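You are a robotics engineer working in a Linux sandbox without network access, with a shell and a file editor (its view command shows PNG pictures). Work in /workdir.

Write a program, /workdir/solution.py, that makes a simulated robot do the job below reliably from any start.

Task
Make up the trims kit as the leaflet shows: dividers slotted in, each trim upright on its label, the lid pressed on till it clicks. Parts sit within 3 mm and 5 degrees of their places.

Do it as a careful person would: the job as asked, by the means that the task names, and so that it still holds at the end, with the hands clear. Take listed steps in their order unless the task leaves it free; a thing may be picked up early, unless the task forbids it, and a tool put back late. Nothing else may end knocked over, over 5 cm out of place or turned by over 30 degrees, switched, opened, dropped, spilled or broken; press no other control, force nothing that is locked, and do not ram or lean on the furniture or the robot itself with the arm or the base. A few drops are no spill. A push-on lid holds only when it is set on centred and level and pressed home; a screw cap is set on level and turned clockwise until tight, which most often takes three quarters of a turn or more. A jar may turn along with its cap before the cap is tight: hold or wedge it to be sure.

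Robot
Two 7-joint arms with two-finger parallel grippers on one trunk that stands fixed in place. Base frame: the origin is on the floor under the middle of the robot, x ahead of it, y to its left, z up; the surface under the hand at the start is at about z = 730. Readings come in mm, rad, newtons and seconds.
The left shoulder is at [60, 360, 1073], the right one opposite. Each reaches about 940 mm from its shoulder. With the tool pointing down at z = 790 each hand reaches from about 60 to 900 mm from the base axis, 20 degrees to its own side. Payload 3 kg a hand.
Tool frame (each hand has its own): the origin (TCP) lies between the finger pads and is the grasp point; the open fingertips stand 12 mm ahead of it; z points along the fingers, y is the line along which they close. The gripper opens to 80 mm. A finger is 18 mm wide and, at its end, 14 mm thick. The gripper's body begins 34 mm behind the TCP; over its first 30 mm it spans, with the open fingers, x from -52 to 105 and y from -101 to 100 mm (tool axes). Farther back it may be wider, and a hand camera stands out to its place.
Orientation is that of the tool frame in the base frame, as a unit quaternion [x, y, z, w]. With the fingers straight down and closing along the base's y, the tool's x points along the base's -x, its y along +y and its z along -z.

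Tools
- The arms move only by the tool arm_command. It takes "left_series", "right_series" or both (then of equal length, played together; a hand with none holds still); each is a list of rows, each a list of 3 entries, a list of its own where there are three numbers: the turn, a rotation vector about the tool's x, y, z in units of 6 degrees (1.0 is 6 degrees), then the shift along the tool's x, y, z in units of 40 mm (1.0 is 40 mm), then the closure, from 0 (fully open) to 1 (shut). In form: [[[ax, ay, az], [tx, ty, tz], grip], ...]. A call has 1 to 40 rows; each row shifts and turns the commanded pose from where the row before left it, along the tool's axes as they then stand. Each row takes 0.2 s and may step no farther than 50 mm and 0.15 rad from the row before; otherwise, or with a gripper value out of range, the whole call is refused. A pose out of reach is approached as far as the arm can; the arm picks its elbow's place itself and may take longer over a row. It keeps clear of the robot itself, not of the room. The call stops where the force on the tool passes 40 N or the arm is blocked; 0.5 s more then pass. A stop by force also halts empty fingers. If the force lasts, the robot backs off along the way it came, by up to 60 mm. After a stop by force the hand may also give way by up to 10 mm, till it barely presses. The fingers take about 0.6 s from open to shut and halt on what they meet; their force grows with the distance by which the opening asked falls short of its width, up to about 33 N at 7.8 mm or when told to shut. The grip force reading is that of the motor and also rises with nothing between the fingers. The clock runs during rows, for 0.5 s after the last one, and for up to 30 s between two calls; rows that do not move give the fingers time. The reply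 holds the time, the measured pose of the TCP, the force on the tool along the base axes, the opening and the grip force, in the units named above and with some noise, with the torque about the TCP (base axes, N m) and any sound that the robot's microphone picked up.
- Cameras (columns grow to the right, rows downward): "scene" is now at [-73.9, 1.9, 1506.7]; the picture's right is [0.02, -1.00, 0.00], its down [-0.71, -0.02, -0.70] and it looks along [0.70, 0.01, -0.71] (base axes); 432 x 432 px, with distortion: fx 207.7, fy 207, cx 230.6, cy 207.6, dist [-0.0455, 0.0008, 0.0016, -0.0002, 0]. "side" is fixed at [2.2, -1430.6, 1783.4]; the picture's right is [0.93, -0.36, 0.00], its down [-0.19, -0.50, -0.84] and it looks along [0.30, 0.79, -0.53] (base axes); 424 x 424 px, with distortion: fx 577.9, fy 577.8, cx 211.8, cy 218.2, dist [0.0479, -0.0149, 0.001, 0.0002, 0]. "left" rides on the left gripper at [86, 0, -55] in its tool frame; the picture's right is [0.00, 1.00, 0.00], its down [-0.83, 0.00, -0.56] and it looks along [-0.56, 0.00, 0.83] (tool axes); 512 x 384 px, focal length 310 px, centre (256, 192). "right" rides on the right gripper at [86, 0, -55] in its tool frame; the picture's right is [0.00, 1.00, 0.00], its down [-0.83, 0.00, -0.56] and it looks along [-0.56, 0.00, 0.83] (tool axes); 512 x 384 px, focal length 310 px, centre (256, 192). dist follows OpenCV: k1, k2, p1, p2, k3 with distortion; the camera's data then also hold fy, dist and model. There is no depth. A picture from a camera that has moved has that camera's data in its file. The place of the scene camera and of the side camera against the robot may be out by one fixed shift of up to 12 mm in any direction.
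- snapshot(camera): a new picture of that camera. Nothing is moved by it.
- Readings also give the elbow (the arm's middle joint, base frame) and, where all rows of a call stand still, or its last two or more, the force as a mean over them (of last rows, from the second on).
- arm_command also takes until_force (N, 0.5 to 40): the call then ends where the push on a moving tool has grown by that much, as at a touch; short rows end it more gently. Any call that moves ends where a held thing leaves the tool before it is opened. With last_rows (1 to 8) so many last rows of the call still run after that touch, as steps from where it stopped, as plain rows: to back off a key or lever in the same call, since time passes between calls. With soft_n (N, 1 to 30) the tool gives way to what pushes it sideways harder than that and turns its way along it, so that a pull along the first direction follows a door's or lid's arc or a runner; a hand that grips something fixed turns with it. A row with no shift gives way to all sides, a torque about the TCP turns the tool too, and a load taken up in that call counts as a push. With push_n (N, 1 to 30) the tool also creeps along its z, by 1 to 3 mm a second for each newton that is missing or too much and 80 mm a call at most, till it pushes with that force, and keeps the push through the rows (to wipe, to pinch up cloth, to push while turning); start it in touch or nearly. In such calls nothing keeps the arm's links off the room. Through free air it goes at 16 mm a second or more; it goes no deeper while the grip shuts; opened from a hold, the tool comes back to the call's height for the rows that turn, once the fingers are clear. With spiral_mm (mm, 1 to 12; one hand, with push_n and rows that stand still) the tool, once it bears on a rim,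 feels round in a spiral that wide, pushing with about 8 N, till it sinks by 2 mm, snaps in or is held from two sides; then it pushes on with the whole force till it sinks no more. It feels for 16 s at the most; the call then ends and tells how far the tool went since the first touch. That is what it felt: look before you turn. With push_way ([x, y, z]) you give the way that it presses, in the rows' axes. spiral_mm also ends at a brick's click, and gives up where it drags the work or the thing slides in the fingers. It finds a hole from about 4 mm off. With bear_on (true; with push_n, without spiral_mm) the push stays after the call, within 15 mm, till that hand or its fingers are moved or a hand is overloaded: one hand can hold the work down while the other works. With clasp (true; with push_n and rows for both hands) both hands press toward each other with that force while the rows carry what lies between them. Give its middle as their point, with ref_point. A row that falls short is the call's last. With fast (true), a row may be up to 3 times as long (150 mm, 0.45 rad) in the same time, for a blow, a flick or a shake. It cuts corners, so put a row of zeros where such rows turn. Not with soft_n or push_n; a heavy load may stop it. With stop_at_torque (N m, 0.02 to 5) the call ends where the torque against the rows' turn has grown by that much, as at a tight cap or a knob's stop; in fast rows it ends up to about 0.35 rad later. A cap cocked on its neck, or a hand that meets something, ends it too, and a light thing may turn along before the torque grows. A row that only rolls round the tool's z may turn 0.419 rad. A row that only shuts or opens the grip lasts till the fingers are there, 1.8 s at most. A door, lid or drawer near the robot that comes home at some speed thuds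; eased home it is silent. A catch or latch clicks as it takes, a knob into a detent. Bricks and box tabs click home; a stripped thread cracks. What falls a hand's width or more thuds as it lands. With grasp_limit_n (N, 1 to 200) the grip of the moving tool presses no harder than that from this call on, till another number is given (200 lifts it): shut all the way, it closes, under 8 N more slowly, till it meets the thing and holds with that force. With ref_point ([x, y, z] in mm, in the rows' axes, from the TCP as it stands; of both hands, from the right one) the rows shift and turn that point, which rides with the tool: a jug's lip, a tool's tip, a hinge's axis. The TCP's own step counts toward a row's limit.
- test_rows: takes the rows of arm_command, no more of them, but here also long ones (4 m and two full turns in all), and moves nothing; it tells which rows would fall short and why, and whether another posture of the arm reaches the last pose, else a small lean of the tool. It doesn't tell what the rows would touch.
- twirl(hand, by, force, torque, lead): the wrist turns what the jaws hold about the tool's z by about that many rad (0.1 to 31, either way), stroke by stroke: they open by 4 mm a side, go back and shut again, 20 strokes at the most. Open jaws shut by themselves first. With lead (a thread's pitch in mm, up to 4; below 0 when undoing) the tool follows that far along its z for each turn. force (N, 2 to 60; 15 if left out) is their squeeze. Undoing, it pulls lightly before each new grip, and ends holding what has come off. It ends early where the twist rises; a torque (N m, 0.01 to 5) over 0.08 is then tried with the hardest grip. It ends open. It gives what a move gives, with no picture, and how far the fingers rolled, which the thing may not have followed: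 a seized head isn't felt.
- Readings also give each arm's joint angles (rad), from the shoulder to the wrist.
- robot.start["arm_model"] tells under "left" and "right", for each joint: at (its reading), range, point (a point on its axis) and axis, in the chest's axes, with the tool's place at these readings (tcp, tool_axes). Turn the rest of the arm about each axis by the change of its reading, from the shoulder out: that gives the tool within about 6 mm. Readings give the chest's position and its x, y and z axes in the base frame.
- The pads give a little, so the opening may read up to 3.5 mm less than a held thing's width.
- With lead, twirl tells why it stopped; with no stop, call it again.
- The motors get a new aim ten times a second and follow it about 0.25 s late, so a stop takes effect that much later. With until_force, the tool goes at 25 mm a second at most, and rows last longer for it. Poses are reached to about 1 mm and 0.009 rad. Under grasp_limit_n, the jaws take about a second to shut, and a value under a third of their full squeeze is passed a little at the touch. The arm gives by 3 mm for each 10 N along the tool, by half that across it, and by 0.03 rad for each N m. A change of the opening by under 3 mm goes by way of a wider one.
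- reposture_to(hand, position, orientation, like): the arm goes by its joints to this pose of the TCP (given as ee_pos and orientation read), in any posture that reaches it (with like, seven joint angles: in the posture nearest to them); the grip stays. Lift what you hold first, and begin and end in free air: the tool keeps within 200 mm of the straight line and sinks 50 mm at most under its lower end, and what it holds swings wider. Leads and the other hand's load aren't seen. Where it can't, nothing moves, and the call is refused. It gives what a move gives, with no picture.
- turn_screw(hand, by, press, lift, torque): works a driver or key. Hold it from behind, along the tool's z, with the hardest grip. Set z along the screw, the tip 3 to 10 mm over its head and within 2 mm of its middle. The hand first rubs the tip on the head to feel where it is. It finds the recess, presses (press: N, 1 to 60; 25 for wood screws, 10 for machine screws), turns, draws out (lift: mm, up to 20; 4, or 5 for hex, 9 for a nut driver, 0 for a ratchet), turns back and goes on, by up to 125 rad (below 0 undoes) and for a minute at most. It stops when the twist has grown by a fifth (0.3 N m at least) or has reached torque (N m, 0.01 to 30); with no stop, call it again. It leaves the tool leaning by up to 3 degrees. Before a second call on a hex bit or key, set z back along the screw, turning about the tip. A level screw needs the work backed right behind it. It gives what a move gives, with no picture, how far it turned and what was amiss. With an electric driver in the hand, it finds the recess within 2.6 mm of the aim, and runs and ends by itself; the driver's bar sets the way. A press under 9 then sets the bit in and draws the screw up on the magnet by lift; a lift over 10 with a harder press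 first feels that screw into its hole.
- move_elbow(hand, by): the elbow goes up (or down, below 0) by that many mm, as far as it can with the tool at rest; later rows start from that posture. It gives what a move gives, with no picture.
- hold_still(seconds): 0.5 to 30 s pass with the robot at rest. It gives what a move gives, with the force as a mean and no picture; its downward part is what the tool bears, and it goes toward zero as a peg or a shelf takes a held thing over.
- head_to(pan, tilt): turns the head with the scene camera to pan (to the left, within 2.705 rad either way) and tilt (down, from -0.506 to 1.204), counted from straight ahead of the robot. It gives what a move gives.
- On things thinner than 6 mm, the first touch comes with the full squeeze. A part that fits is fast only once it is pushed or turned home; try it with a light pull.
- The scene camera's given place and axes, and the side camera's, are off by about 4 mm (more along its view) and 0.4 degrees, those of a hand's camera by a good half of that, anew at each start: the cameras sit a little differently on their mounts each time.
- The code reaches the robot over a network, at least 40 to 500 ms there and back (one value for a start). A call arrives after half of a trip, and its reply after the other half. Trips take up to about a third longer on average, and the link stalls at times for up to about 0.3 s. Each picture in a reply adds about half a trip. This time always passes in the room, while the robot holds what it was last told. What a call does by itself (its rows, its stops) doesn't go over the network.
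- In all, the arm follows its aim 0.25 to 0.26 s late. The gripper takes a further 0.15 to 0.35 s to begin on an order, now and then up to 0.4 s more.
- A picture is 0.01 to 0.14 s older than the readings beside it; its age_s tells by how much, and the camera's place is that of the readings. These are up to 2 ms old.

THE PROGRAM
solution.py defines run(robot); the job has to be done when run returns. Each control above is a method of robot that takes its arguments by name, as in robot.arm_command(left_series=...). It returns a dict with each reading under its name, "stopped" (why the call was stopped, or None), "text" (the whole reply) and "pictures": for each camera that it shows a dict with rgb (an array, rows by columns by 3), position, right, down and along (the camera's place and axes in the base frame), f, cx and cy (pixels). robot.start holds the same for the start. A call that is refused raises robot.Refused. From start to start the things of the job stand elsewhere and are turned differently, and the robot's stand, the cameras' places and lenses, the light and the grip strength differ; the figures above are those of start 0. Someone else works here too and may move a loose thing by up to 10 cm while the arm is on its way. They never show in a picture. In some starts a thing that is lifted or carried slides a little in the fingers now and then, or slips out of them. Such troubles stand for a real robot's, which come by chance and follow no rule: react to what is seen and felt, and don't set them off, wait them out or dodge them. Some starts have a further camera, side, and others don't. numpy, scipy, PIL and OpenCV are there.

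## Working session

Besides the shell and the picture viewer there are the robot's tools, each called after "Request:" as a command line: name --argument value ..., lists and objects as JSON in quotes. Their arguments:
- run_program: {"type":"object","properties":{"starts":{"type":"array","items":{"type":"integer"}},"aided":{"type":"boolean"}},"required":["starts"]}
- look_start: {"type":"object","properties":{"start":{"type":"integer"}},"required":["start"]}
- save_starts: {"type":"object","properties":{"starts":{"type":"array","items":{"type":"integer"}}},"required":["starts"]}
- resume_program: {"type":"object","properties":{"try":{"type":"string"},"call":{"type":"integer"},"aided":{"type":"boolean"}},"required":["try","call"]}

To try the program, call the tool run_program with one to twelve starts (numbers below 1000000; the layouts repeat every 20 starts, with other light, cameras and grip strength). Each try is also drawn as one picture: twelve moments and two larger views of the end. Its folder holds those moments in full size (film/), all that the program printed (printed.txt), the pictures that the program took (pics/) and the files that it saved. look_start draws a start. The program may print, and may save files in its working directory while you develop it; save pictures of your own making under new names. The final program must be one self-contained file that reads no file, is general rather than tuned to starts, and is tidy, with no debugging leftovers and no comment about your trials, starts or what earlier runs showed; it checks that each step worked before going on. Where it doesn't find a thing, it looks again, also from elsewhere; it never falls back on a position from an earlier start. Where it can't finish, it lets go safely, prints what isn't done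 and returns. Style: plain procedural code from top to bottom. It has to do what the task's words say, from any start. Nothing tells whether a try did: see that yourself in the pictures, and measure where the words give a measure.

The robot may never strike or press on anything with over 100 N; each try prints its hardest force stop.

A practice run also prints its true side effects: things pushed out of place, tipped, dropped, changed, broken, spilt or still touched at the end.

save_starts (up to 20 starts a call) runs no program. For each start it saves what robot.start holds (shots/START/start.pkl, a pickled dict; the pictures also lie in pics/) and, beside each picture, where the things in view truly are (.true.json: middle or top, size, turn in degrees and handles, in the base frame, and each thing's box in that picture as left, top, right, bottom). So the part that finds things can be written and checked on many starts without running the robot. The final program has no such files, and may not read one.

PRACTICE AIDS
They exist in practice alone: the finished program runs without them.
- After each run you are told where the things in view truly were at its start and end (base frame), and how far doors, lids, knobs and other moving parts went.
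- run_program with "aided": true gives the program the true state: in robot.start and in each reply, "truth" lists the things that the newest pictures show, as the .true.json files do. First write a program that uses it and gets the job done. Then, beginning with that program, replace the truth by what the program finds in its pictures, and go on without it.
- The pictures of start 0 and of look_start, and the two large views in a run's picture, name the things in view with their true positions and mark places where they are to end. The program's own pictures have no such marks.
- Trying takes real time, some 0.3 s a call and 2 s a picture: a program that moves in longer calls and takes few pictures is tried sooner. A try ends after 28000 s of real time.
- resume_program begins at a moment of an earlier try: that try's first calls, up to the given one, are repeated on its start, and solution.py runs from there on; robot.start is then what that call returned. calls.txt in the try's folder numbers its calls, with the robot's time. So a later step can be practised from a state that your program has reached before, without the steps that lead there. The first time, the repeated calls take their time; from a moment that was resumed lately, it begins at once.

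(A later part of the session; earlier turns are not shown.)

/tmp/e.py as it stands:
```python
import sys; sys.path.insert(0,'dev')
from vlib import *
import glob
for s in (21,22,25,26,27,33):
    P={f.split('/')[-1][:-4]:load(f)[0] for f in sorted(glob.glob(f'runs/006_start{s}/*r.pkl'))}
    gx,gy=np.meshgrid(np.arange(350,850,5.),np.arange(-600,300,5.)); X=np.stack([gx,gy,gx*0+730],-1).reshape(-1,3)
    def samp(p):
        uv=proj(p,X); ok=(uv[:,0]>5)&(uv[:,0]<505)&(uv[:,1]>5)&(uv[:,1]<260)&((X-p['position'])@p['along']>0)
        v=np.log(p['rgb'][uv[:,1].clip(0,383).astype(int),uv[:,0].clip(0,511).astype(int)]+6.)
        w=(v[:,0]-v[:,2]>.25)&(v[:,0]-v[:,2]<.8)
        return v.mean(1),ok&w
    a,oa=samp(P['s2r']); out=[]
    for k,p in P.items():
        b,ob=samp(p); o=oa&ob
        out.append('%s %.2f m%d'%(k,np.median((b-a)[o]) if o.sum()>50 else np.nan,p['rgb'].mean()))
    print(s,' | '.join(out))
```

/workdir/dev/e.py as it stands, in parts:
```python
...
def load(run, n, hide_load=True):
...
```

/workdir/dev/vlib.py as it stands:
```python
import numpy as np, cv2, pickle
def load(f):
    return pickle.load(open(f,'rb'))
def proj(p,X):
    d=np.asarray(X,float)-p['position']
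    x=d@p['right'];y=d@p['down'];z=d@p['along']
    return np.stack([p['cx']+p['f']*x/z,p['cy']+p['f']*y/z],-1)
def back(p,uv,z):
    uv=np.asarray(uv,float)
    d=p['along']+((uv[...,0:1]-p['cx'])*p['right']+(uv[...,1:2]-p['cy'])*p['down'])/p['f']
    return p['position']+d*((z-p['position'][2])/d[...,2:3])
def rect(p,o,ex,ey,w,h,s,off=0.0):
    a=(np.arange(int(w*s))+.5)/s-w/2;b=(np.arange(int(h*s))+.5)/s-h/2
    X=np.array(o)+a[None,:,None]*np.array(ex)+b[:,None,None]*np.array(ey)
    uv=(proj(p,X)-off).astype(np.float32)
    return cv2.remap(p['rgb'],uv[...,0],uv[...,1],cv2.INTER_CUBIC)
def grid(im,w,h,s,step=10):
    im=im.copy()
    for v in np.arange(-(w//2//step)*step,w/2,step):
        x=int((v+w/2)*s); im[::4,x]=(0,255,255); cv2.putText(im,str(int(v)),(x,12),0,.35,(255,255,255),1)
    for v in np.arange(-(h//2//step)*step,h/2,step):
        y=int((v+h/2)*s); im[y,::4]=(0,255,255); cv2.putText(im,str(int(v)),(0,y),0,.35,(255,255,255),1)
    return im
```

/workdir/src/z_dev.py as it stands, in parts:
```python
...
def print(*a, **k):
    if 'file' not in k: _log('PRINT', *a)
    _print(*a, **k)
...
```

```bash
cd /workdir; cat src/2_vision.py; cat dev/harness.py dev/x11.py dev/lying.py
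```

```text
# ---------------------------------------------------------------- matching models to pictures

# Tones in log units: brightness against the picture, how far that may stray, red over green, blue over yellow.
TONES = {
    "wood": (0.0, 0.8, 0.14, -0.31), "board": (0.1, 0.8, 0.17, -0.43), "cream": (0.5, 0.5, 0.05, -0.2),
    "white": (0.5, 0.55, 0.015, -0.05), "grey": (0.1, 0.7, 0.005, -0.01), "case": (-0.1, 0.8, -0.05, 0.1),
    "black": (-0.75, 0.5, 0.005, -0.01), "green": (-0.2, 0.7, -0.75, -0.15), "blue": (-0.2, 0.7, -0.17, 0.78),
    "red": (-0.2, 0.7, 1.1, -0.42), "pink": (0.2, 0.7, 0.58, -0.05), "purple": (-0.1, 0.7, 0.33, 0.46),
    "orange": (0.0, 0.7, 0.64, -0.86), "yellow": (0.1, 0.8, 0.18, -1.14),
}
# An upright face is darker than a level one and takes colour from the table.
SIDE_SHADE = np.float32([-0.58, 0.045, -0.1])


def edge(start, end, faces=(Z, Z), pitch=6.0):
    """Marks along a straight edge: place, direction and the normals of the two faces that meet there."""
    start, end = np.array(start, float), np.array(end, float)
    length = np.linalg.norm(end - start)
    count = max(2, round(length / pitch))
    return [(start + (i + 0.5) / count * (end - start), (end - start) / length, *faces) for i in range(count)]


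def outline(x0, x1, y0, y1, z, top=Z, pitch=6.0):
    """The four edges of a level rectangle, seen from the side of `top` or from outside."""
    return (edge((x0, y0, z), (x1, y0, z), (top, -Y), pitch) + edge((x0, y1, z), (x1, y1, z), (top, Y), pitch)
            + edge((x0, y0, z), (x0, y1, z), (top, -X), pitch) + edge((x1, y0, z), (x1, y1, z), (top, X), pitch))


def spokes(count, start=0.0, end=360.0):
    angles = np.radians(start + (np.arange(count) + 0.5) / count * (end - start))
    return np.c_[np.cos(angles), np.sin(angles), 0 * angles]


def ring(radius, z, top, count=24, side=True):
    return [(radius * d + z * Z, np.cross(Z, d), top, d if side else top) for d in spokes(count)]


def cylinder(radius, half_height):
    return np.concatenate([radius * spokes(20) + end * half_height * Z for end in (1, -1)])


def model(edges, spots, turned=False, shiny=False, most=(200, 48)):
    """Edge marks, and spots of (place, normal, tone); a turned part always shows the camera its +x side.

    A shiny part has a tone of its own only where it faces up; elsewhere it mirrors the table.
    The model comes with a sketch of itself that has fewer marks, for quick rough matching, and that with a rougher one."""
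    place, way, face_a, face_b = (np.array(column, np.float32) for column in zip(*edges))
    tones = np.array([TONES[spot[2]] for spot in spots], np.float32)
    spot_place, spot_face = (np.array([spot[i] for spot in spots], np.float32) for i in (0, 1))
    points, faces = np.r_[place, spot_place, place + way], (np.r_[face_a, spot_face], np.r_[face_b, spot_face])
    # How soon a mark counts as its face turns to the camera; a round end seen edge on is just a line.
    keenness = [np.r_[20 - 17 * turned * np.abs(face[:, 2]), np.full(len(spots), 2.5)].astype(np.float32) for face in (face_a, face_b)]
    planes = [keen[:, None] * np.c_[face, -(face * points[:len(face)]).sum(axis=1)] for keen, face in zip(keenness, faces)]
    sketch = most and model(thinned(edges, most[0]), thinned(spots, most[0] // 3), turned, shiny, most[1:])
    return SimpleNamespace(count=len(place), points=points, tones=tones, turned=turned, shiny=shiny, faces=faces, planes=planes,
                           sketch=sketch)


def thinned(marks, count):
    return [marks[i] for i in np.argsort(np.arange(len(marks)) * 0.618034 % 1)[:count]]


def tones_of(rgb):
    r, g, b = cv2.split(np.log(cv2.GaussianBlur(rgb.astype(np.float32), (0, 0), 0.8) + 6))
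    return np.dstack([(r + g + b) / 3, r - g, b - (r + g) / 2])


def edge_field(rgb):
    """At each pixel, how clearly an edge runs there, as a vector at twice the angle of the edge's normal."""
    smooth = cv2.GaussianBlur(rgb.astype(np.float32), (0, 0), 0.7)
    smooth /= cv2.GaussianBlur(smooth.mean(axis=2), (0, 0), 7)[..., None] + 25
    gx, gy = (cv2.Scharr(smooth, cv2.CV_32F, *order) / 32 for order in ((1, 0), (0, 1)))
    mix = np.array([[0.58, 0.58, 0.58], [1.4, -1.4, 0.0], [-0.8, -0.8, 1.6]], np.float32)
    gx, gy = cv2.transform(gx, mix), cv2.transform(gy, mix)
    energy = cv2.GaussianBlur((gx * gx + gy * gy).sum(axis=2), (0, 0), 2.2) + 0.022 ** 2
    return np.dstack([(gx * gx - gy * gy).sum(axis=2), (2 * gx * gy).sum(axis=2)]) / (2 * energy[..., None])


def pixels(view, points):
    local = (points - view.eye) @ view.axes.T
    return view.centre + view.focal * local[..., :2] / np.maximum(local[..., 2:], 1.0)


def develop(view, wood):
    """Add the picture's tones, with the wood's as the yardstick, and its edges."""
    tones = tones_of(view.rgb)
    tones -= np.float32([np.percentile(tones[..., 0], 60), *(wood - TONES["wood"][2:])])
    view.tones, view.field = np.dstack([tones, np.ones_like(tones[..., 0])]), edge_field(view.rgb)
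    return view


def hide(view, blockers):
    """A copy of the view, ready for matching, in which convex things, given by their corners, count as unseen."""
    clear = view.tones[..., 3].copy()
    for corners in blockers:
        cv2.fillConvexPoly(clear, cv2.convexHull(pixels(view, corners).clip(-9999, 9999).astype(np.int32)), 0)
    field = view.field * clear[..., None]
    layers = [np.dstack([cv2.GaussianBlur(field, (0, 0), blur) * np.hypot(1, blur), clear]) for blur in (0.4, 1.3, 2.8, 5.5)]
    maps = dict(tones=np.dstack([view.tones[..., :3], clear]), edges=[(4096 * layer).astype(np.int16) for layer in layers])
    return SimpleNamespace(**{**vars(view), **maps})


def likeness(seen, tones):
    """From 0 to 1; a tone may vary more in how full it is than in its hue."""
    light, stray, a, b = np.moveaxis(np.asarray(tones, np.float32), -1, 0)
    full = np.hypot(a, b)
    paler = ((seen[..., 1] * a + seen[..., 2] * b) / full - full) / (0.09 + 0.25 * full)
    hue = (seen[..., 2] * a - seen[..., 1] * b) / (full * (0.06 + 0.12 * full))
    dimness = 1 + 1.5 * np.maximum(0, -light - 0.3)
    return 1 / (1 + 0.5 * (((seen[..., 0] - light) / stray) ** 2 + (paler ** 2 + hue ** 2) / dimness ** 2)) ** 2


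def agreement(seen, du, dv):
    """How well samples of the edge field agree with edges that run that way in the picture."""
    return (seen[..., 0] * (dv * dv - du * du) - seen[..., 1] * (2 * du * dv)) / (4096 * (du * du + dv * dv) + 1e-6)


def match(views, shape, places, turns, blur):
    """For each of many poses: how well the model's edges and its tones agree with the views, and how much is seen."""
    sums = np.zeros((4, len(places)))
    n, marks = shape.count, len(shape.faces[0])
    for view in views:
        frames = turns
        eye = np.einsum("kij,ki->kj", frames, view.eye - places)
        if shape.turned:
            frames = frames @ rotation(np.outer(np.arctan2(eye[:, 1], eye[:, 0]), Z))
            eye = np.c_[np.hypot(eye[:, 0], eye[:, 1]), 0 * eye[:, 2], eye[:, 2]]
        eye = (np.c_[eye, np.ones(len(eye))] / np.linalg.norm(eye, axis=1)[:, None]).astype(np.float32)
        facing = np.maximum(*(eye @ plane.T for plane in shape.planes)).clip(0, 1)
        local = ((view.axes @ frames).astype(np.float32).reshape(-1, 3) @ shape.points.T).reshape(len(places), 3, -1)
        local += ((places - view.eye) @ view.axes.T).astype(np.float32)[..., None]
        scale = np.float32(view.focal) / np.maximum(local[:, 2], 1)
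        u, v = (local[:, i] * scale + np.float32(view.centre[i]) for i in (0, 1))
        seen = cv2.remap(view.edges[blur], u[:, :n].copy(), v[:, :n].copy(), cv2.INTER_LINEAR)
        sums[0] += (agreement(seen, u[:, marks:] - u[:, :n], v[:, marks:] - v[:, :n]) * facing[:, :n]).sum(axis=1)
        sums[1] += (seen[..., 2] * facing[:, :n]).sum(axis=1) / 4096
        seen = cv2.remap(view.tones, u[:, n:marks].copy(), v[:, n:marks].copy(), cv2.INTER_LINEAR)
        upright = 1 - (frames[:, 2] @ shape.faces[0][n:].T).clip(0, 1).astype(np.float32)
        weight = seen[..., 3] * facing[:, n:] * (1 - 2 * shape.shiny * upright).clip(0)
        sums[2] += (likeness(seen[..., :3] - upright[..., None] * SIDE_SHADE, shape.tones) * weight).sum(axis=1)
        sums[3] += weight.sum(axis=1)
    return sums[0] / (sums[1] + 0.06 * n), sums[2] / (sums[3] + 0.1 * (marks - n)), sums[1] / n


def merit(edges, tones):
    return edges + 0.6 * tones


def polish(views, shape, pose, spread, frame=np.eye(3), blurs=(2, 2, 2, 1, 1, 1, 1, 0, 0, 0, 0, 0, 0, 0), crowd=160):
    """The best pose near `pose`, by an evolving random search; `spread` is in mm and degrees along and about `frame`."""
    free = np.flatnonzero(spread)
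    basis = np.diag(np.r_[spread[:3], np.radians(spread[3:])])[free] @ np.kron(np.eye(2), frame.T)
    mean, shape_of_search = np.zeros(len(free)), np.eye(len(free))
    rank = np.log(crowd // 8 + 0.5) - np.log(np.arange(1, crowd // 8 + 1))
    rank /= rank.sum()
    in_sight = match(views, shape, pose[0][None], pose[1][None], 0)[2][0]
    for blur in blurs:
        steps = CHANCE.multivariate_normal(0 * mean, shape_of_search, crowd)
        moves = (mean + steps) @ basis
        edges, tones, share = match(views, shape.sketch if blur else shape, pose[0] + moves[:, :3], rotation(moves[:, 3:]) @ pose[1], blur)
        worth = merit(edges, tones) * np.minimum(1, share / (0.9 * in_sight + 1e-6)) - 0.002 * ((mean + steps) ** 2).sum(axis=1)
        best = steps[np.argsort(-worth)[:len(rank)]]
        mean = mean + rank @ best
        shape_of_search = 0.25 * shape_of_search + 0.75 * (best.T * rank) @ best
    move = mean @ basis
    p, R = pose[0] + move[:3], rotation(move[3:]) @ pose[1]
    edges, tones, share = (float(value[0]) for value in match(views, shape, p[None], R[None], blurs[-1]))
    return SimpleNamespace(p=p, R=R, edges=edges, tones=tones, share=share, merit=merit(edges, tones), quality=edges * tones)


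# ================= resume harness
def _view(job, run, n):
    d = pickle.load(open(f'/workdir/runs/{run}/v{n:03d}.pkl', 'rb'))
    rgb = cv2.imdecode(d['jpg'], 1)
    return prepare(job, aim_view(job, SimpleNamespace(hand=d['hand'], rgb=rgb, focal=d['focal'], centre=(np.array(rgb.shape[1::-1]) - 1) / 2, tool=d['tool'], gap=d['gap'], n=n)))
def _rebuild(robot, run, n, busy=None):
    job = new_job(robot)
    d = pickle.load(open(f'/workdir/runs/{run}/v{n:03d}.pkl', 'rb'))
    job.mount, job.wood = d['mount'], d['wood']
    job.survey = [_view(job, run, k) for k in range(1, 13)]
    for t, (name, p, R, home) in zip(job.things, d['things']): t.p, t.R, t.home = p, R, home
    job.case.shape = case_shape([one.slot for one in job.dividers if one.home])
    job.busy = busy or d['hand']
    for h in HANDS: job.grip[h] = float(np.clip(1 - gap_of(job, h) / 80, 0, 1))
    if d['load']:
        h, name, p, R = d['load'][:4]
        t = [t for t in job.things if t.name == name and not t.home][0]
        job.grip[h] = 1.0
        Rt = t.R @ R.T
        job.load = SimpleNamespace(hand=h, thing=t, p=p, R=R, width=t.width, plan=option(t.p - Rt @ p, Rt, t.width + 16, hand=h, direct=True))
    return job
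def _state(job, hand, *names):
    v = photograph(job, hand)
    for name in names:
        key = {'case': 'trims case', 'lid': 'trims case lid'}.get(name, name)
        for t in _D.truth['now']:
            if key == t['name'] or (name != 'case' and key in t['name']): _log('STATE', v.n, name, t['centre'], 'tilt', t['tilt'], 'yaw', t['yaw'])
    return v
def _drop(job):
    L, job.load = job.load, None
    set_gap(job, L.hand, 70)
    here = tool(job, L.hand)[0]
    shift(job, L.hand, 30 * Z)
    set_gap(job, L.hand, 0)
    L.thing.p, L.thing.lost = np.r_[here[:2] + (20, -25), TABLE + L.thing.half[2]], True
_SLIP = SimpleNamespace(row=None)
_play = play
def play(job, paths, **options):
    """Emulated slip: the fingers open a little in one row of the next long carry."""
    L = job.load
    if L and _SLIP.row is not None and not options and len(paths.get(L.hand, ())) > 8:
        poses = paths[L.hand]
        k = min(_SLIP.row, len(poses) - 1); _SLIP.row = None
        rows = rows_for(job, L.hand, poses[:k + 3])
        for row in rows[k:]: row[2] = 1 - (L.width + 6) / 80
        job.reply = job.robot.arm_command(**{L.hand + '_series': rows})
        job.reply = job.robot.arm_command(**{L.hand + '_series': [[[0, 0, 0], [0, 0, 0], 1 - (L.width + 12) / 80]] * 3})
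        job.reply = job.robot.arm_command(**{L.hand + '_series': [[[0, 0, 0], [0, 0, 0], 1.0]] * 4})
        _log('EMULATED SLIP row', k, 'of', len(poses), tool(job, L.hand)[0])
        check_load(job)
        raise RuntimeError('emulated slip failed')
    return _play(job, paths, **options)
_RNG = SimpleNamespace(r=None, todo=set())
_lower = lower_into_cell
def lower_into_cell(job, t):
    """Emulated slip that topples the trim, somewhere on the way to the case."""
    if t.name not in _RNG.todo: return _lower(job, t)
    _RNG.todo.discard(t.name)
    rng, hand = _RNG.r, job.load.hand
    start = job.load.plan.p
    for _ in range(300):
        spot = start + (job.case.p - start) * rng.uniform(0, 0.9) + np.r_[rng.normal(0, 30, 2), 0]
        p = np.r_[spot[:2], 805]
        R = attitude(easy_yaw(hand, p) + rng.uniform(-1.6, 1.6)) @ turned(Y, -48)
        if within_reach(hand, p, R, 15) and clearance(standing_about(job), hand_points(70, job.load), p[None], R[None])[0] > 12 and distance_to(job.case, p * (1, 1, 0) + 756 * Z) > 45 and arm_can(job, hand, [(p, R)]):
            travel(job, hand, p, R)
            _drop(job)
            _log('EMULATED SLIP', t.name, p)
            _state(job, hand, t.name)
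            raise Mishap('emulated slip')
    return _lower(job, t)
_run = run
def run(robot):
    _RNG.r = np.random.default_rng(int(abs(robot.start['left_force'][0] * 1000 + robot.start['left_ee_pos'][0] * 10)))
    _RNG.todo = {'press stud tin', 'orange button pot', str(_RNG.r.choice(['size label roll', 'elastic roll'])), str(_RNG.r.choice(['needle tube', 'blue spool']))}
    _run(robot)
"""Search for lying trims as if lost; and for trims that are not in the view."""
import sys,re,glob,os; sys.path.insert(0,'/workdir/dev')
from e import *
from multiprocessing import Pool
def setup(run,n,name):
    job,v=load(run,n); job.load=None
    if n<=18:
        for t,(_,p,R,home) in zip(job.things,pickle.load(open(f'/workdir/runs/{run}/v021.pkl','rb'))['things']): t.p,t.R=p,R
    for o in job.trims:   # true places of the other trims
        tr=truth(v,o.name)
        if tr and o.p is not None and np.linalg.norm(o.p-tr[0]['centre'])>5: o.p=np.array(tr[0]['centre'],float)
    t=thing(job,name); t.lost=True; t.home=False; t.rests=getattr(t,'falls',t.rests)
    return job,prepare(job,v),t
def one(a):
    run,n,name=a
    job,v,t=setup(run,n,name)
    tr=truth(v,name)
    seen=[]
    import e
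    old=e.convincing
    def spy(job,views,th,fit,*a):
        r=old(job,views,th,fit,*a); seen.append((fit,r)); return r
    e.convincing=spy
    ok=recognise(job,t,[v]); e.convincing=old
    c=np.array(tr[0]['centre']) if tr else None
    px=pixels(v,c) if tr else None
    inview=bool(tr) and (np.abs(px-v.centre)<v.centre-10).all() and v.tones[int(px[1]),int(px[0]),3]>0
    f=next((f for f,r in seen if ok and f.p is t.p),None)
    d=np.linalg.norm(t.p-c) if ok and tr else None
    res='miss' if not ok else 'FALSE' if d is None or d>25 else 'rough' if d>4 or abs(tilt_of(t.R)-tr[0]['tilt'])>8 else 'ok'
    if res=='miss' and not inview: res='absent'
    return run,n,name,res,'' if not tr else 'dist %.0f'%np.linalg.norm(c-v.eye), '' if f is None else '%s tilt %.0f head %.0f e%.2f t%.2f s%.2f'%(t.p-c if res!='FALSE' else t.p,tilt_of(t.R),np.degrees(np.arctan2(t.R[1,2],t.R[0,2])),f.edges,f.tones,f.share)
def cases():
    todo=[]
    for d in sorted(glob.glob('/workdir/runs/037*')):
        for l in open(d+'/log.txt'):
            m=re.search(r'STATE (\d+) (.*) \[.*tilt (\d+)',l)
            if m and int(m.group(3))>45: todo+=[(os.path.basename(d),int(m.group(1))+k,m.group(2)) for k in range(1,6)]
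    todo+=[('038_start81',n,'needle tube') for n in range(33,40)]+[('038_start87',n,'needle tube') for n in range(30,38)]+[('038_start99',n,'needle tube') for n in (33,34)]+[('038_start93',n,'press stud tin') for n in range(54,66) if n not in (56,57)]
    return todo+[('036_start72',n,'press stud tin') for n in (45,46,48,49,51,52,56,57,59,60)]
if __name__=='__main__':
    todo=[c for c in cases() if len(sys.argv)<2 or any(k in c[2] for k in sys.argv[1].split(','))]
    R=Pool(2).map(one,todo)
    import collections
    for name in sorted({r[2] for r in R}): print(name, dict(collections.Counter(r[3] for r in R if r[2]==name)))
    for r in R:
        if r[3] not in('ok','absent') or (len(sys.argv)>2 and r[3]=='ok'): print(*r)
```

```bash
cd /workdir; cat dev/sub.py; cat dev/d9.py; cat dev/e.py; cat dev/tl.sh; dev/tl.sh 038_start87 0 1500 | grep -n -i "white" | head -30
```

```text
def sub(f, a, b, n=1):
    import glob
    f = glob.glob('/workdir/src/%s*' % f)[0]
    s = open(f).read(); assert s.count(a) >= 1, (f, a); assert n == 0 or s.count(a) == n, (f, a, s.count(a)); open(f, 'w').write(s.replace(a, b))
def between(f, a, b, new):
    import glob
    f = glob.glob('/workdir/src/%s*' % f)[0]
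    s = open(f).read(); i = s.index(a); j = s.index(b, i + 1) if b else len(s); open(f, 'w').write(s[:i] + new + s[j:])
import sys; sys.path.insert(0,'/workdir/dev')
from e import *
import e
e.arm_can = lambda *a: True
e.tool = lambda job, hand: (PARKED[hand], DOWN)
for run,name in (('029_start61','red spool'),('035_start67','white spool'),('036_start73','white spool'),('029_start59','red spool')):
    job, v = load(run, 21); job.load=None
    views=[load(run,k)[1] for k in range(1,13)]
    t=thing(job,name); t.p=t.R=None
    print(run, recognise(job,t,views), t.p, t.R[:,2], tilt_of(t.R))
    plan = best_plan(job, trim_grasps(job, t), HANDS, standing_about(job,t))
    print('   ',plan and (plan.hand, plan.p, plan.cost, plan.endwise, plan.gap, 'lean %.0f'%tilt_of(-plan.R), 'slant %.0f'%np.degrees(np.arccos(-plan.R[:,2]@t.R[:,2]))))
"""Offline helpers on the real program's code."""
import sys, pickle, glob, importlib.util, numpy as np, cv2
from types import SimpleNamespace
src = ''.join(open(f).read() for f in sorted(glob.glob('/workdir/src/[1-9]_*.py')))
exec(src, globals())
np.set_printoptions(suppress=True, precision=1, linewidth=200)
def load(run, n, hide_load=True):
    d = pickle.load(open(f'/workdir/runs/{run}/v{n:03d}.pkl', 'rb'))
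    job = new_job(SimpleNamespace(start={}))
    job.mount, job.wood = d['mount'], d['wood']
    if not job.wood or n <= 18:
        last = pickle.load(open(sorted(glob.glob(f'/workdir/runs/{run}/v*.pkl'))[-1], 'rb'))
        job.mount, job.wood = last['mount'], last['wood']
    for t, (name, p, R, home) in zip(job.things, d['things']): t.p, t.R, t.home = p, R, home
    job.case.shape = case_shape([one.slot for one in job.dividers if one.home])
    if d['load']:
        h, name, p, R = d['load'][:4]
        cands = [t for t in job.things if t.name == name and not t.home]
        job.load = SimpleNamespace(hand=h, thing=cands[0], p=p, R=R)
    rgb = cv2.imdecode(d['jpg'], 1)
    v = aim_view(job, SimpleNamespace(hand=d['hand'], rgb=rgb, focal=d['focal'], centre=(np.array(rgb.shape[1::-1]) - 1) / 2, tool=d['tool'], gap=d['gap'], n=n, truth=d['truth']))
    return job, prepare(job, v, None if hide_load or not job.load else job.load.thing)
def thing(job, name): return next(t for t in job.things if t.name == name)
def truth(v, name):
    key = {'case': 'trims case', 'lid': 'trims case lid'}.get(name, name)
    return [t for t in v.truth if key == t['name'] or (name != 'case' and key in t['name'])]
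def draw(v, items, scale=2, crop=None):
    im = cv2.resize(v.rgb, None, fx=scale, fy=scale, interpolation=cv2.INTER_CUBIC)
    for shape, p, R, col in items:
        if shape.turned:
            e = R.T @ (v.eye - p); R = R @ rotation(Z * np.arctan2(e[1], e[0]))
        e = R.T @ (v.eye - p); n = shape.count
        face = np.maximum(*(((e - shape.points[:n]) * f[:n]).sum(1) for f in shape.faces)) > 0
        for u in pixels(v, p + shape.points[:n][face] @ R.T):
            cv2.circle(im, tuple(int(x) for x in np.clip((u + 0.5) * scale - 0.5, -999, 9999).round()), 1, col, -1)
    if crop is not None: x0, y0, x1, y1 = (int(c * scale) for c in crop); im = im[max(y0,0):y1, max(x0,0):x1]
    return im
def sheet(ims, cols=2, out='/workdir/v/m1.png'):
    h = max(i.shape[0] for i in ims); w = max(i.shape[1] for i in ims)
    rows = (len(ims) + cols - 1) // cols
    S = np.zeros((rows * h, cols * w, 3), np.uint8)
    for k, i in enumerate(ims): S[k // cols * h:k // cols * h + i.shape[0], k % cols * w:k % cols * w + i.shape[1]] = i
    cv2.imwrite(out, S[..., ::-1])
if __name__ == '__main__':
    run = sys.argv[1]; ns = [int(a) for a in sys.argv[2:]]
    ims = []
    for n in ns:
        d = pickle.load(open(f'/workdir/runs/{run}/v{n:03d}.pkl', 'rb')); im = cv2.imdecode(d['jpg'], 1).copy()
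        if len(ns) <= 2: im = cv2.resize(im, None, fx=1.5, fy=1.5, interpolation=cv2.INTER_CUBIC)
        cv2.putText(im, str(n), (4, 16), 0, 0.6, (255, 255, 0), 2); ims.append(im)
    sheet(ims, 2 if len(ims) <= 4 else 3)
#!/bin/sh
awk -v t=${2:-60} -v u=${3:-9999} '$1>=t && $1<=u' /workdir/runs/$1/log.txt | grep -vE "see case|JOINTS|REPOSTURE" | sed -E "s/cpu [0-9]+ wall [0-9]+//; s/array//; s/, ''//g; s/\['(e[^']*)'[^]]*\]/\1/; s/ +/ /g" | cut -c1-170
14: 66 see white spool [1, 2] True [564.5 46.7 744. ] tilt 90 yaw -82.5 e0.64 t0.51 s2.11 ERR [ 0.5 -0.3 0. ] tilt 90 yaw 7.0
183: 694 PLACE_TRIM white spool 
185: 700 see white spool [76] True [564.1 46.3 744. ] tilt 90 yaw -82.6 e0.86 t0.63 s0.70 ERR [ 0.1 -0.7 0. ] tilt 90 yaw 7.0
187: 710 held white spool 26.3 [7.7 0. 8. ] pitch 89.9
194: 726 PLACE_TRIM white spool 
196: 730 see white spool [79] True [459.1 30.4 744. ] tilt 90 yaw 179.8 e0.85 t0.52 s0.70 ERR [0.1 0.4 0. ] tilt 90 yaw -90.0
198: 742 held white spool 26.5 [ 8.4 -0. 3.7] pitch 89.7
205: 755 PLACE_TRIM white spool 
207: 760 see white spool [82] True [458.7 20.7 744. ] tilt 90 yaw 0.4 e0.90 t0.53 s0.49 ERR [-0.3 0.7 0. ] tilt 90 yaw -90.0
209: 765 see white spool [83] True [458.9 20.3 744. ] tilt 90 yaw -179.8 e0.86 t0.56 s0.70 ERR [-0.1 0.3 0. ] tilt 90 yaw -90.0
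211: 777 held white spool 26.8 [7.8 0. 4.8] pitch 90.1
218: 790 PLACE_TRIM white spool 
220: 794 see white spool [86] True [461.3 30.6 744. ] tilt 90 yaw -179.8 e0.89 t0.56 s0.70 ERR [0.3 0.6 0. ] tilt 90 yaw -90.0
222: 806 held white spool 26.9 [8.4 0. 5. ] pitch 89.9
229: 819 PLACE_TRIM white spool 
231: 823 see white spool [89] True [459.4 30.6 744. ] tilt 90 yaw 179.7 e0.83 t0.56 s0.70 ERR [-0.6 0.6 0. ] tilt 90 yaw -90.0
233: 835 held white spool 26.7 [ 8.1 -0. 3. ] pitch 89.8
240: 848 PLACE_TRIM white spool 
242: 852 see white spool [92] True [460.7 30.6 744. ] tilt 90 yaw 179.9 e0.89 t0.56 s0.70 ERR [-0.3 0.6 0. ] tilt 90 yaw -90.0
244: 864 held white spool 26.5 [ 8.4 -0. 4.2] pitch 90.1
251: 877 PLACE_TRIM white spool 
253: 881 see white spool [95] True [460.6 30.7 744. ] tilt 90 yaw -179.3 e0.87 t0.56 s0.70 ERR [-0.4 -0.3 0. ] tilt 90 yaw -89.0
255: 891 held white spool 26.5 [ 8.1 -0. 4.2] pitch 90.0
262: 904 PLACE_TRIM white spool 
264: 908 see white spool [98] True [459.6 20.6 744. ] tilt 90 yaw 179.4 e0.89 t0.58 s0.70 ERR [-0.4 -0.4 0. ] tilt 90 yaw -91.0
266: 919 held white spool 26.5 [8.2 0. 4.1] pitch 90.1
273: 932 PLACE_TRIM white spool 
275: 936 see white spool [101] True [459.4 28.4 744. ] tilt 90 yaw -179.7 e0.87 t0.57 s0.70 ERR [0.4 0.4 0. ] tilt 90 yaw -90.0
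277: 947 held white spool 26.6 [8.5 0. 4.3] pitch 89.9
284: 960 PLACE_TRIM white spool 
```

```bash
cd /workdir; dev/tl.sh 038_start87 690 830; python3 - <<'E'
import sys; sys.path.insert(0,'/workdir/dev')
from e import *
job,v=load('038_start87',86)
for t in job.things: print(t.name,t.p,t.home)
E
python3 dev/e.py 038_start87 76 77 78 86
```

```text
 690 let go [668.1 -61.7 776.5] gap 27.3 -> 32.3 [0.3, -0.2, 0.0]
 694 off red spool [75] [-0.1 -0.8 0. ] ERR [-0.4 0. 0. ] tilt 0 yaw -17.0
 694 PLACE_TRIM white spool 
 694 plan 208 ('left', ([565.6, 38.8, 752. ]), 'lean 0 gap 46 cost 249')
 700 see white spool [76] True [564.1 46.3 744. ] tilt 90 yaw -82.6 e0.86 t0.63 s0.70 ERR [ 0.1 -0.7 0. ] tilt 90 yaw 7.0
 700 plan 208 ('left', ([565.1, 38.3, 752. ]), 'lean 0 gap 46 cost 249')
 710 held white spool 26.3 [7.7 0. 8. ] pitch 89.9
 710 SET_DOWN 
 712 inhand 77 [7.7 0. 8. ] pitch 89.9 SEEN [-0.3 -0. 1. ] 1.3 m0.87 gap 26.3 TRUE [0.5 0.2 0.2] tilt 90
 712 plan 144 ('left', ([452.3, 30. , 752. ]), 'lean 0 gap 48 cost 56')
 718 inhand 78 [7.7 0. 8. ] pitch 89.9 SEEN [ 0.1 -0.1 0.2] 0.2 m0.94 gap 26.6 TRUE [ 0.5 -0.2 0.3] tilt 90
 720 stop left [451.2, 29.7, 752.2] [-0.8, -1.5, 0.1] gap 26.6
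 722 let go [451.2 29.7 752.2] gap 26.6 -> 48.0 [-0.8, -1.5, 0.1]
 726 PLACE_TRIM white spool 
 726 plan 208 ('left', ([450.9, 29.7, 748.2]), 'lean 0 gap 46 cost 239')
 730 see white spool [79] True [459.1 30.4 744. ] tilt 90 yaw 179.8 e0.85 t0.52 s0.70 ERR [0.1 0.4 0. ] tilt 90 yaw -90.0
 730 plan 208 ('left', ([451.1, 30.5, 748. ]), 'lean 0 gap 46 cost 239')
 742 held white spool 26.5 [ 8.4 -0. 3.7] pitch 89.7
 742 SET_DOWN 
 744 inhand 80 [ 8.4 -0. 3.7] pitch 89.7 SEEN [-0. -0.2 0.3] 0.4 m0.99 gap 26.5 TRUE [0.2 0.6 0.4] tilt 90
 744 plan 144 ('left', ([451.6, 30. , 747.6]), 'lean 0 gap 48 cost 54')
 746 inhand 81 [ 8.4 -0. 3.7] pitch 89.7 SEEN [-0. -0.2 0.3] 0.4 m0.95 gap 26.5 TRUE [-0.2 -0.3 0.9] tilt 90
 749 stop left [450.0, 30.3, 747.9] [-0.2, -0.1, 0.9] gap 26.5
 751 let go [450. 30.3 747.9] gap 26.5 -> 48.0 [-0.2, -0.1, 0.9]
 755 PLACE_TRIM white spool 
 755 plan 208 ('left', ([444.7, 30.3, 750. ]), 'lean 45 gap 46 cost 149')
 760 see white spool [82] True [458.7 20.7 744. ] tilt 90 yaw 0.4 e0.90 t0.53 s0.49 ERR [-0.3 0.7 0. ] tilt 90 yaw -90.0
 760 plan 208 ('left', ([450.7, 20.6, 748. ]), 'lean 0 gap 46 cost 239')
 765 see white spool [83] True [458.9 20.3 744. ] tilt 90 yaw -179.8 e0.86 t0.56 s0.70 ERR [-0.1 0.3 0. ] tilt 90 yaw -90.0
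 765 plan 208 ('left', ([450.9, 20.3, 748. ]), 'lean 0 gap 46 cost 239')
 777 held white spool 26.8 [7.8 0. 4.8] pitch 90.1
 777 SET_DOWN 
 779 inhand 84 [7.8 0. 4.8] pitch 90.1 SEEN [-0.2 -0.2 0.3] 0.2 m0.99 gap 26.8 TRUE [0.3 0.3 0.2] tilt 90
 779 plan 144 ('left', ([452.2, 30. , 748.8]), 'lean 0 gap 48 cost 54')
 782 inhand 85 [7.8 0. 4.8] pitch 90.1 SEEN [-0.3 -0.2 0.3] 0.1 m0.94 gap 26.8 TRUE [ 0.2 -0. 0.2] tilt 90
 784 stop left [453.5, 30.5, 748.9] [0.8, -0.7, -0.1] gap 26.8
 786 let go [453.5 30.5 748.9] gap 26.8 -> 48.0 [0.8, -0.7, -0.1]
 790 PLACE_TRIM white spool 
 790 plan 208 ('left', ([453.3, 30.5, 748.1]), 'lean 0 gap 46 cost 239')
 794 see white spool [86] True [461.3 30.6 744. ] tilt 90 yaw -179.8 e0.89 t0.56 s0.70 ERR [0.3 0.6 0. ] tilt 90 yaw -90.0
 794 plan 208 ('left', ([453.3, 30.5, 748. ]), 'lean 0 gap 46 cost 239')
 806 held white spool 26.9 [8.4 0. 5. ] pitch 89.9
 806 SET_DOWN 
 808 inhand 87 [8.4 0. 5. ] pitch 89.9 SEEN [-0.2 -0.1 -0.5] 0.3 m1.00 gap 26.9 TRUE [-0.3 -0.1 0.1] tilt 90
 808 plan 144 ('left', ([451.6, 30. , 749. ]), 'lean 0 gap 48 cost 54')
 811 inhand 88 [8.4 0. 5. ] pitch 89.9 SEEN [-0.3 -0.1 -0.4] 0.3 m0.96 gap 26.9 TRUE [-0.1 -0.6 -0.4] tilt 90
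 813 stop left [451.3, 31.1, 748.4] [0.5, -0.1, -0.5] gap 26.9
 815 let go [451.3 31.1 748.4] gap 26.9 -> 48.0 [0.5, -0.1, -0.5]
 819 PLACE_TRIM white spool 
 819 plan 208 ('left', ([451.7, 31.1, 747.4]), 'lean 0 gap 46 cost 239')
 823 see white spool [89] True [459.4 30.6 744. ] tilt 90 yaw 179.7 e0.83 t0.56 s0.70 ERR [-0.6 0.6 0. ] tilt 90 yaw -90.0
 823 plan 208 ('left', ([451.4, 30.6, 748. ]), 'lean 0 gap 46 cost 239')
case [638.4 -96.  756. ] False
leaflet [945.4 -90.1 844. ] False
lid [ 750.2 -405.2  752. ] False
long divider [644.3 -95.5 756.2] True
short divider [633.5 -35.  756.2] True
short divider [639.9 -95.5 756. ] True
short divider [ 647.1 -156.6  756.2] True
board [682.8 224.9 734. ] False
board [ 682.8 -405.2  734. ] False
red spool [668.4 -61.8 755.9] True
size label roll [ 443.3 -194.   745. ] False
orange button pot [431.  124.2 748. ] False
blue spool [ 676.8 -121.9  755.9] True
needle tube [426.6 -60.4 741.8] False
pink spool [578.4 259.1 757. ] False
purple button pot [653.1 326.7 756. ] False
white spool [461.3  30.5 744.1] False
press stud tin [622.7 258.5 752. ] False
elastic roll [552.1 182.  753. ] False
```

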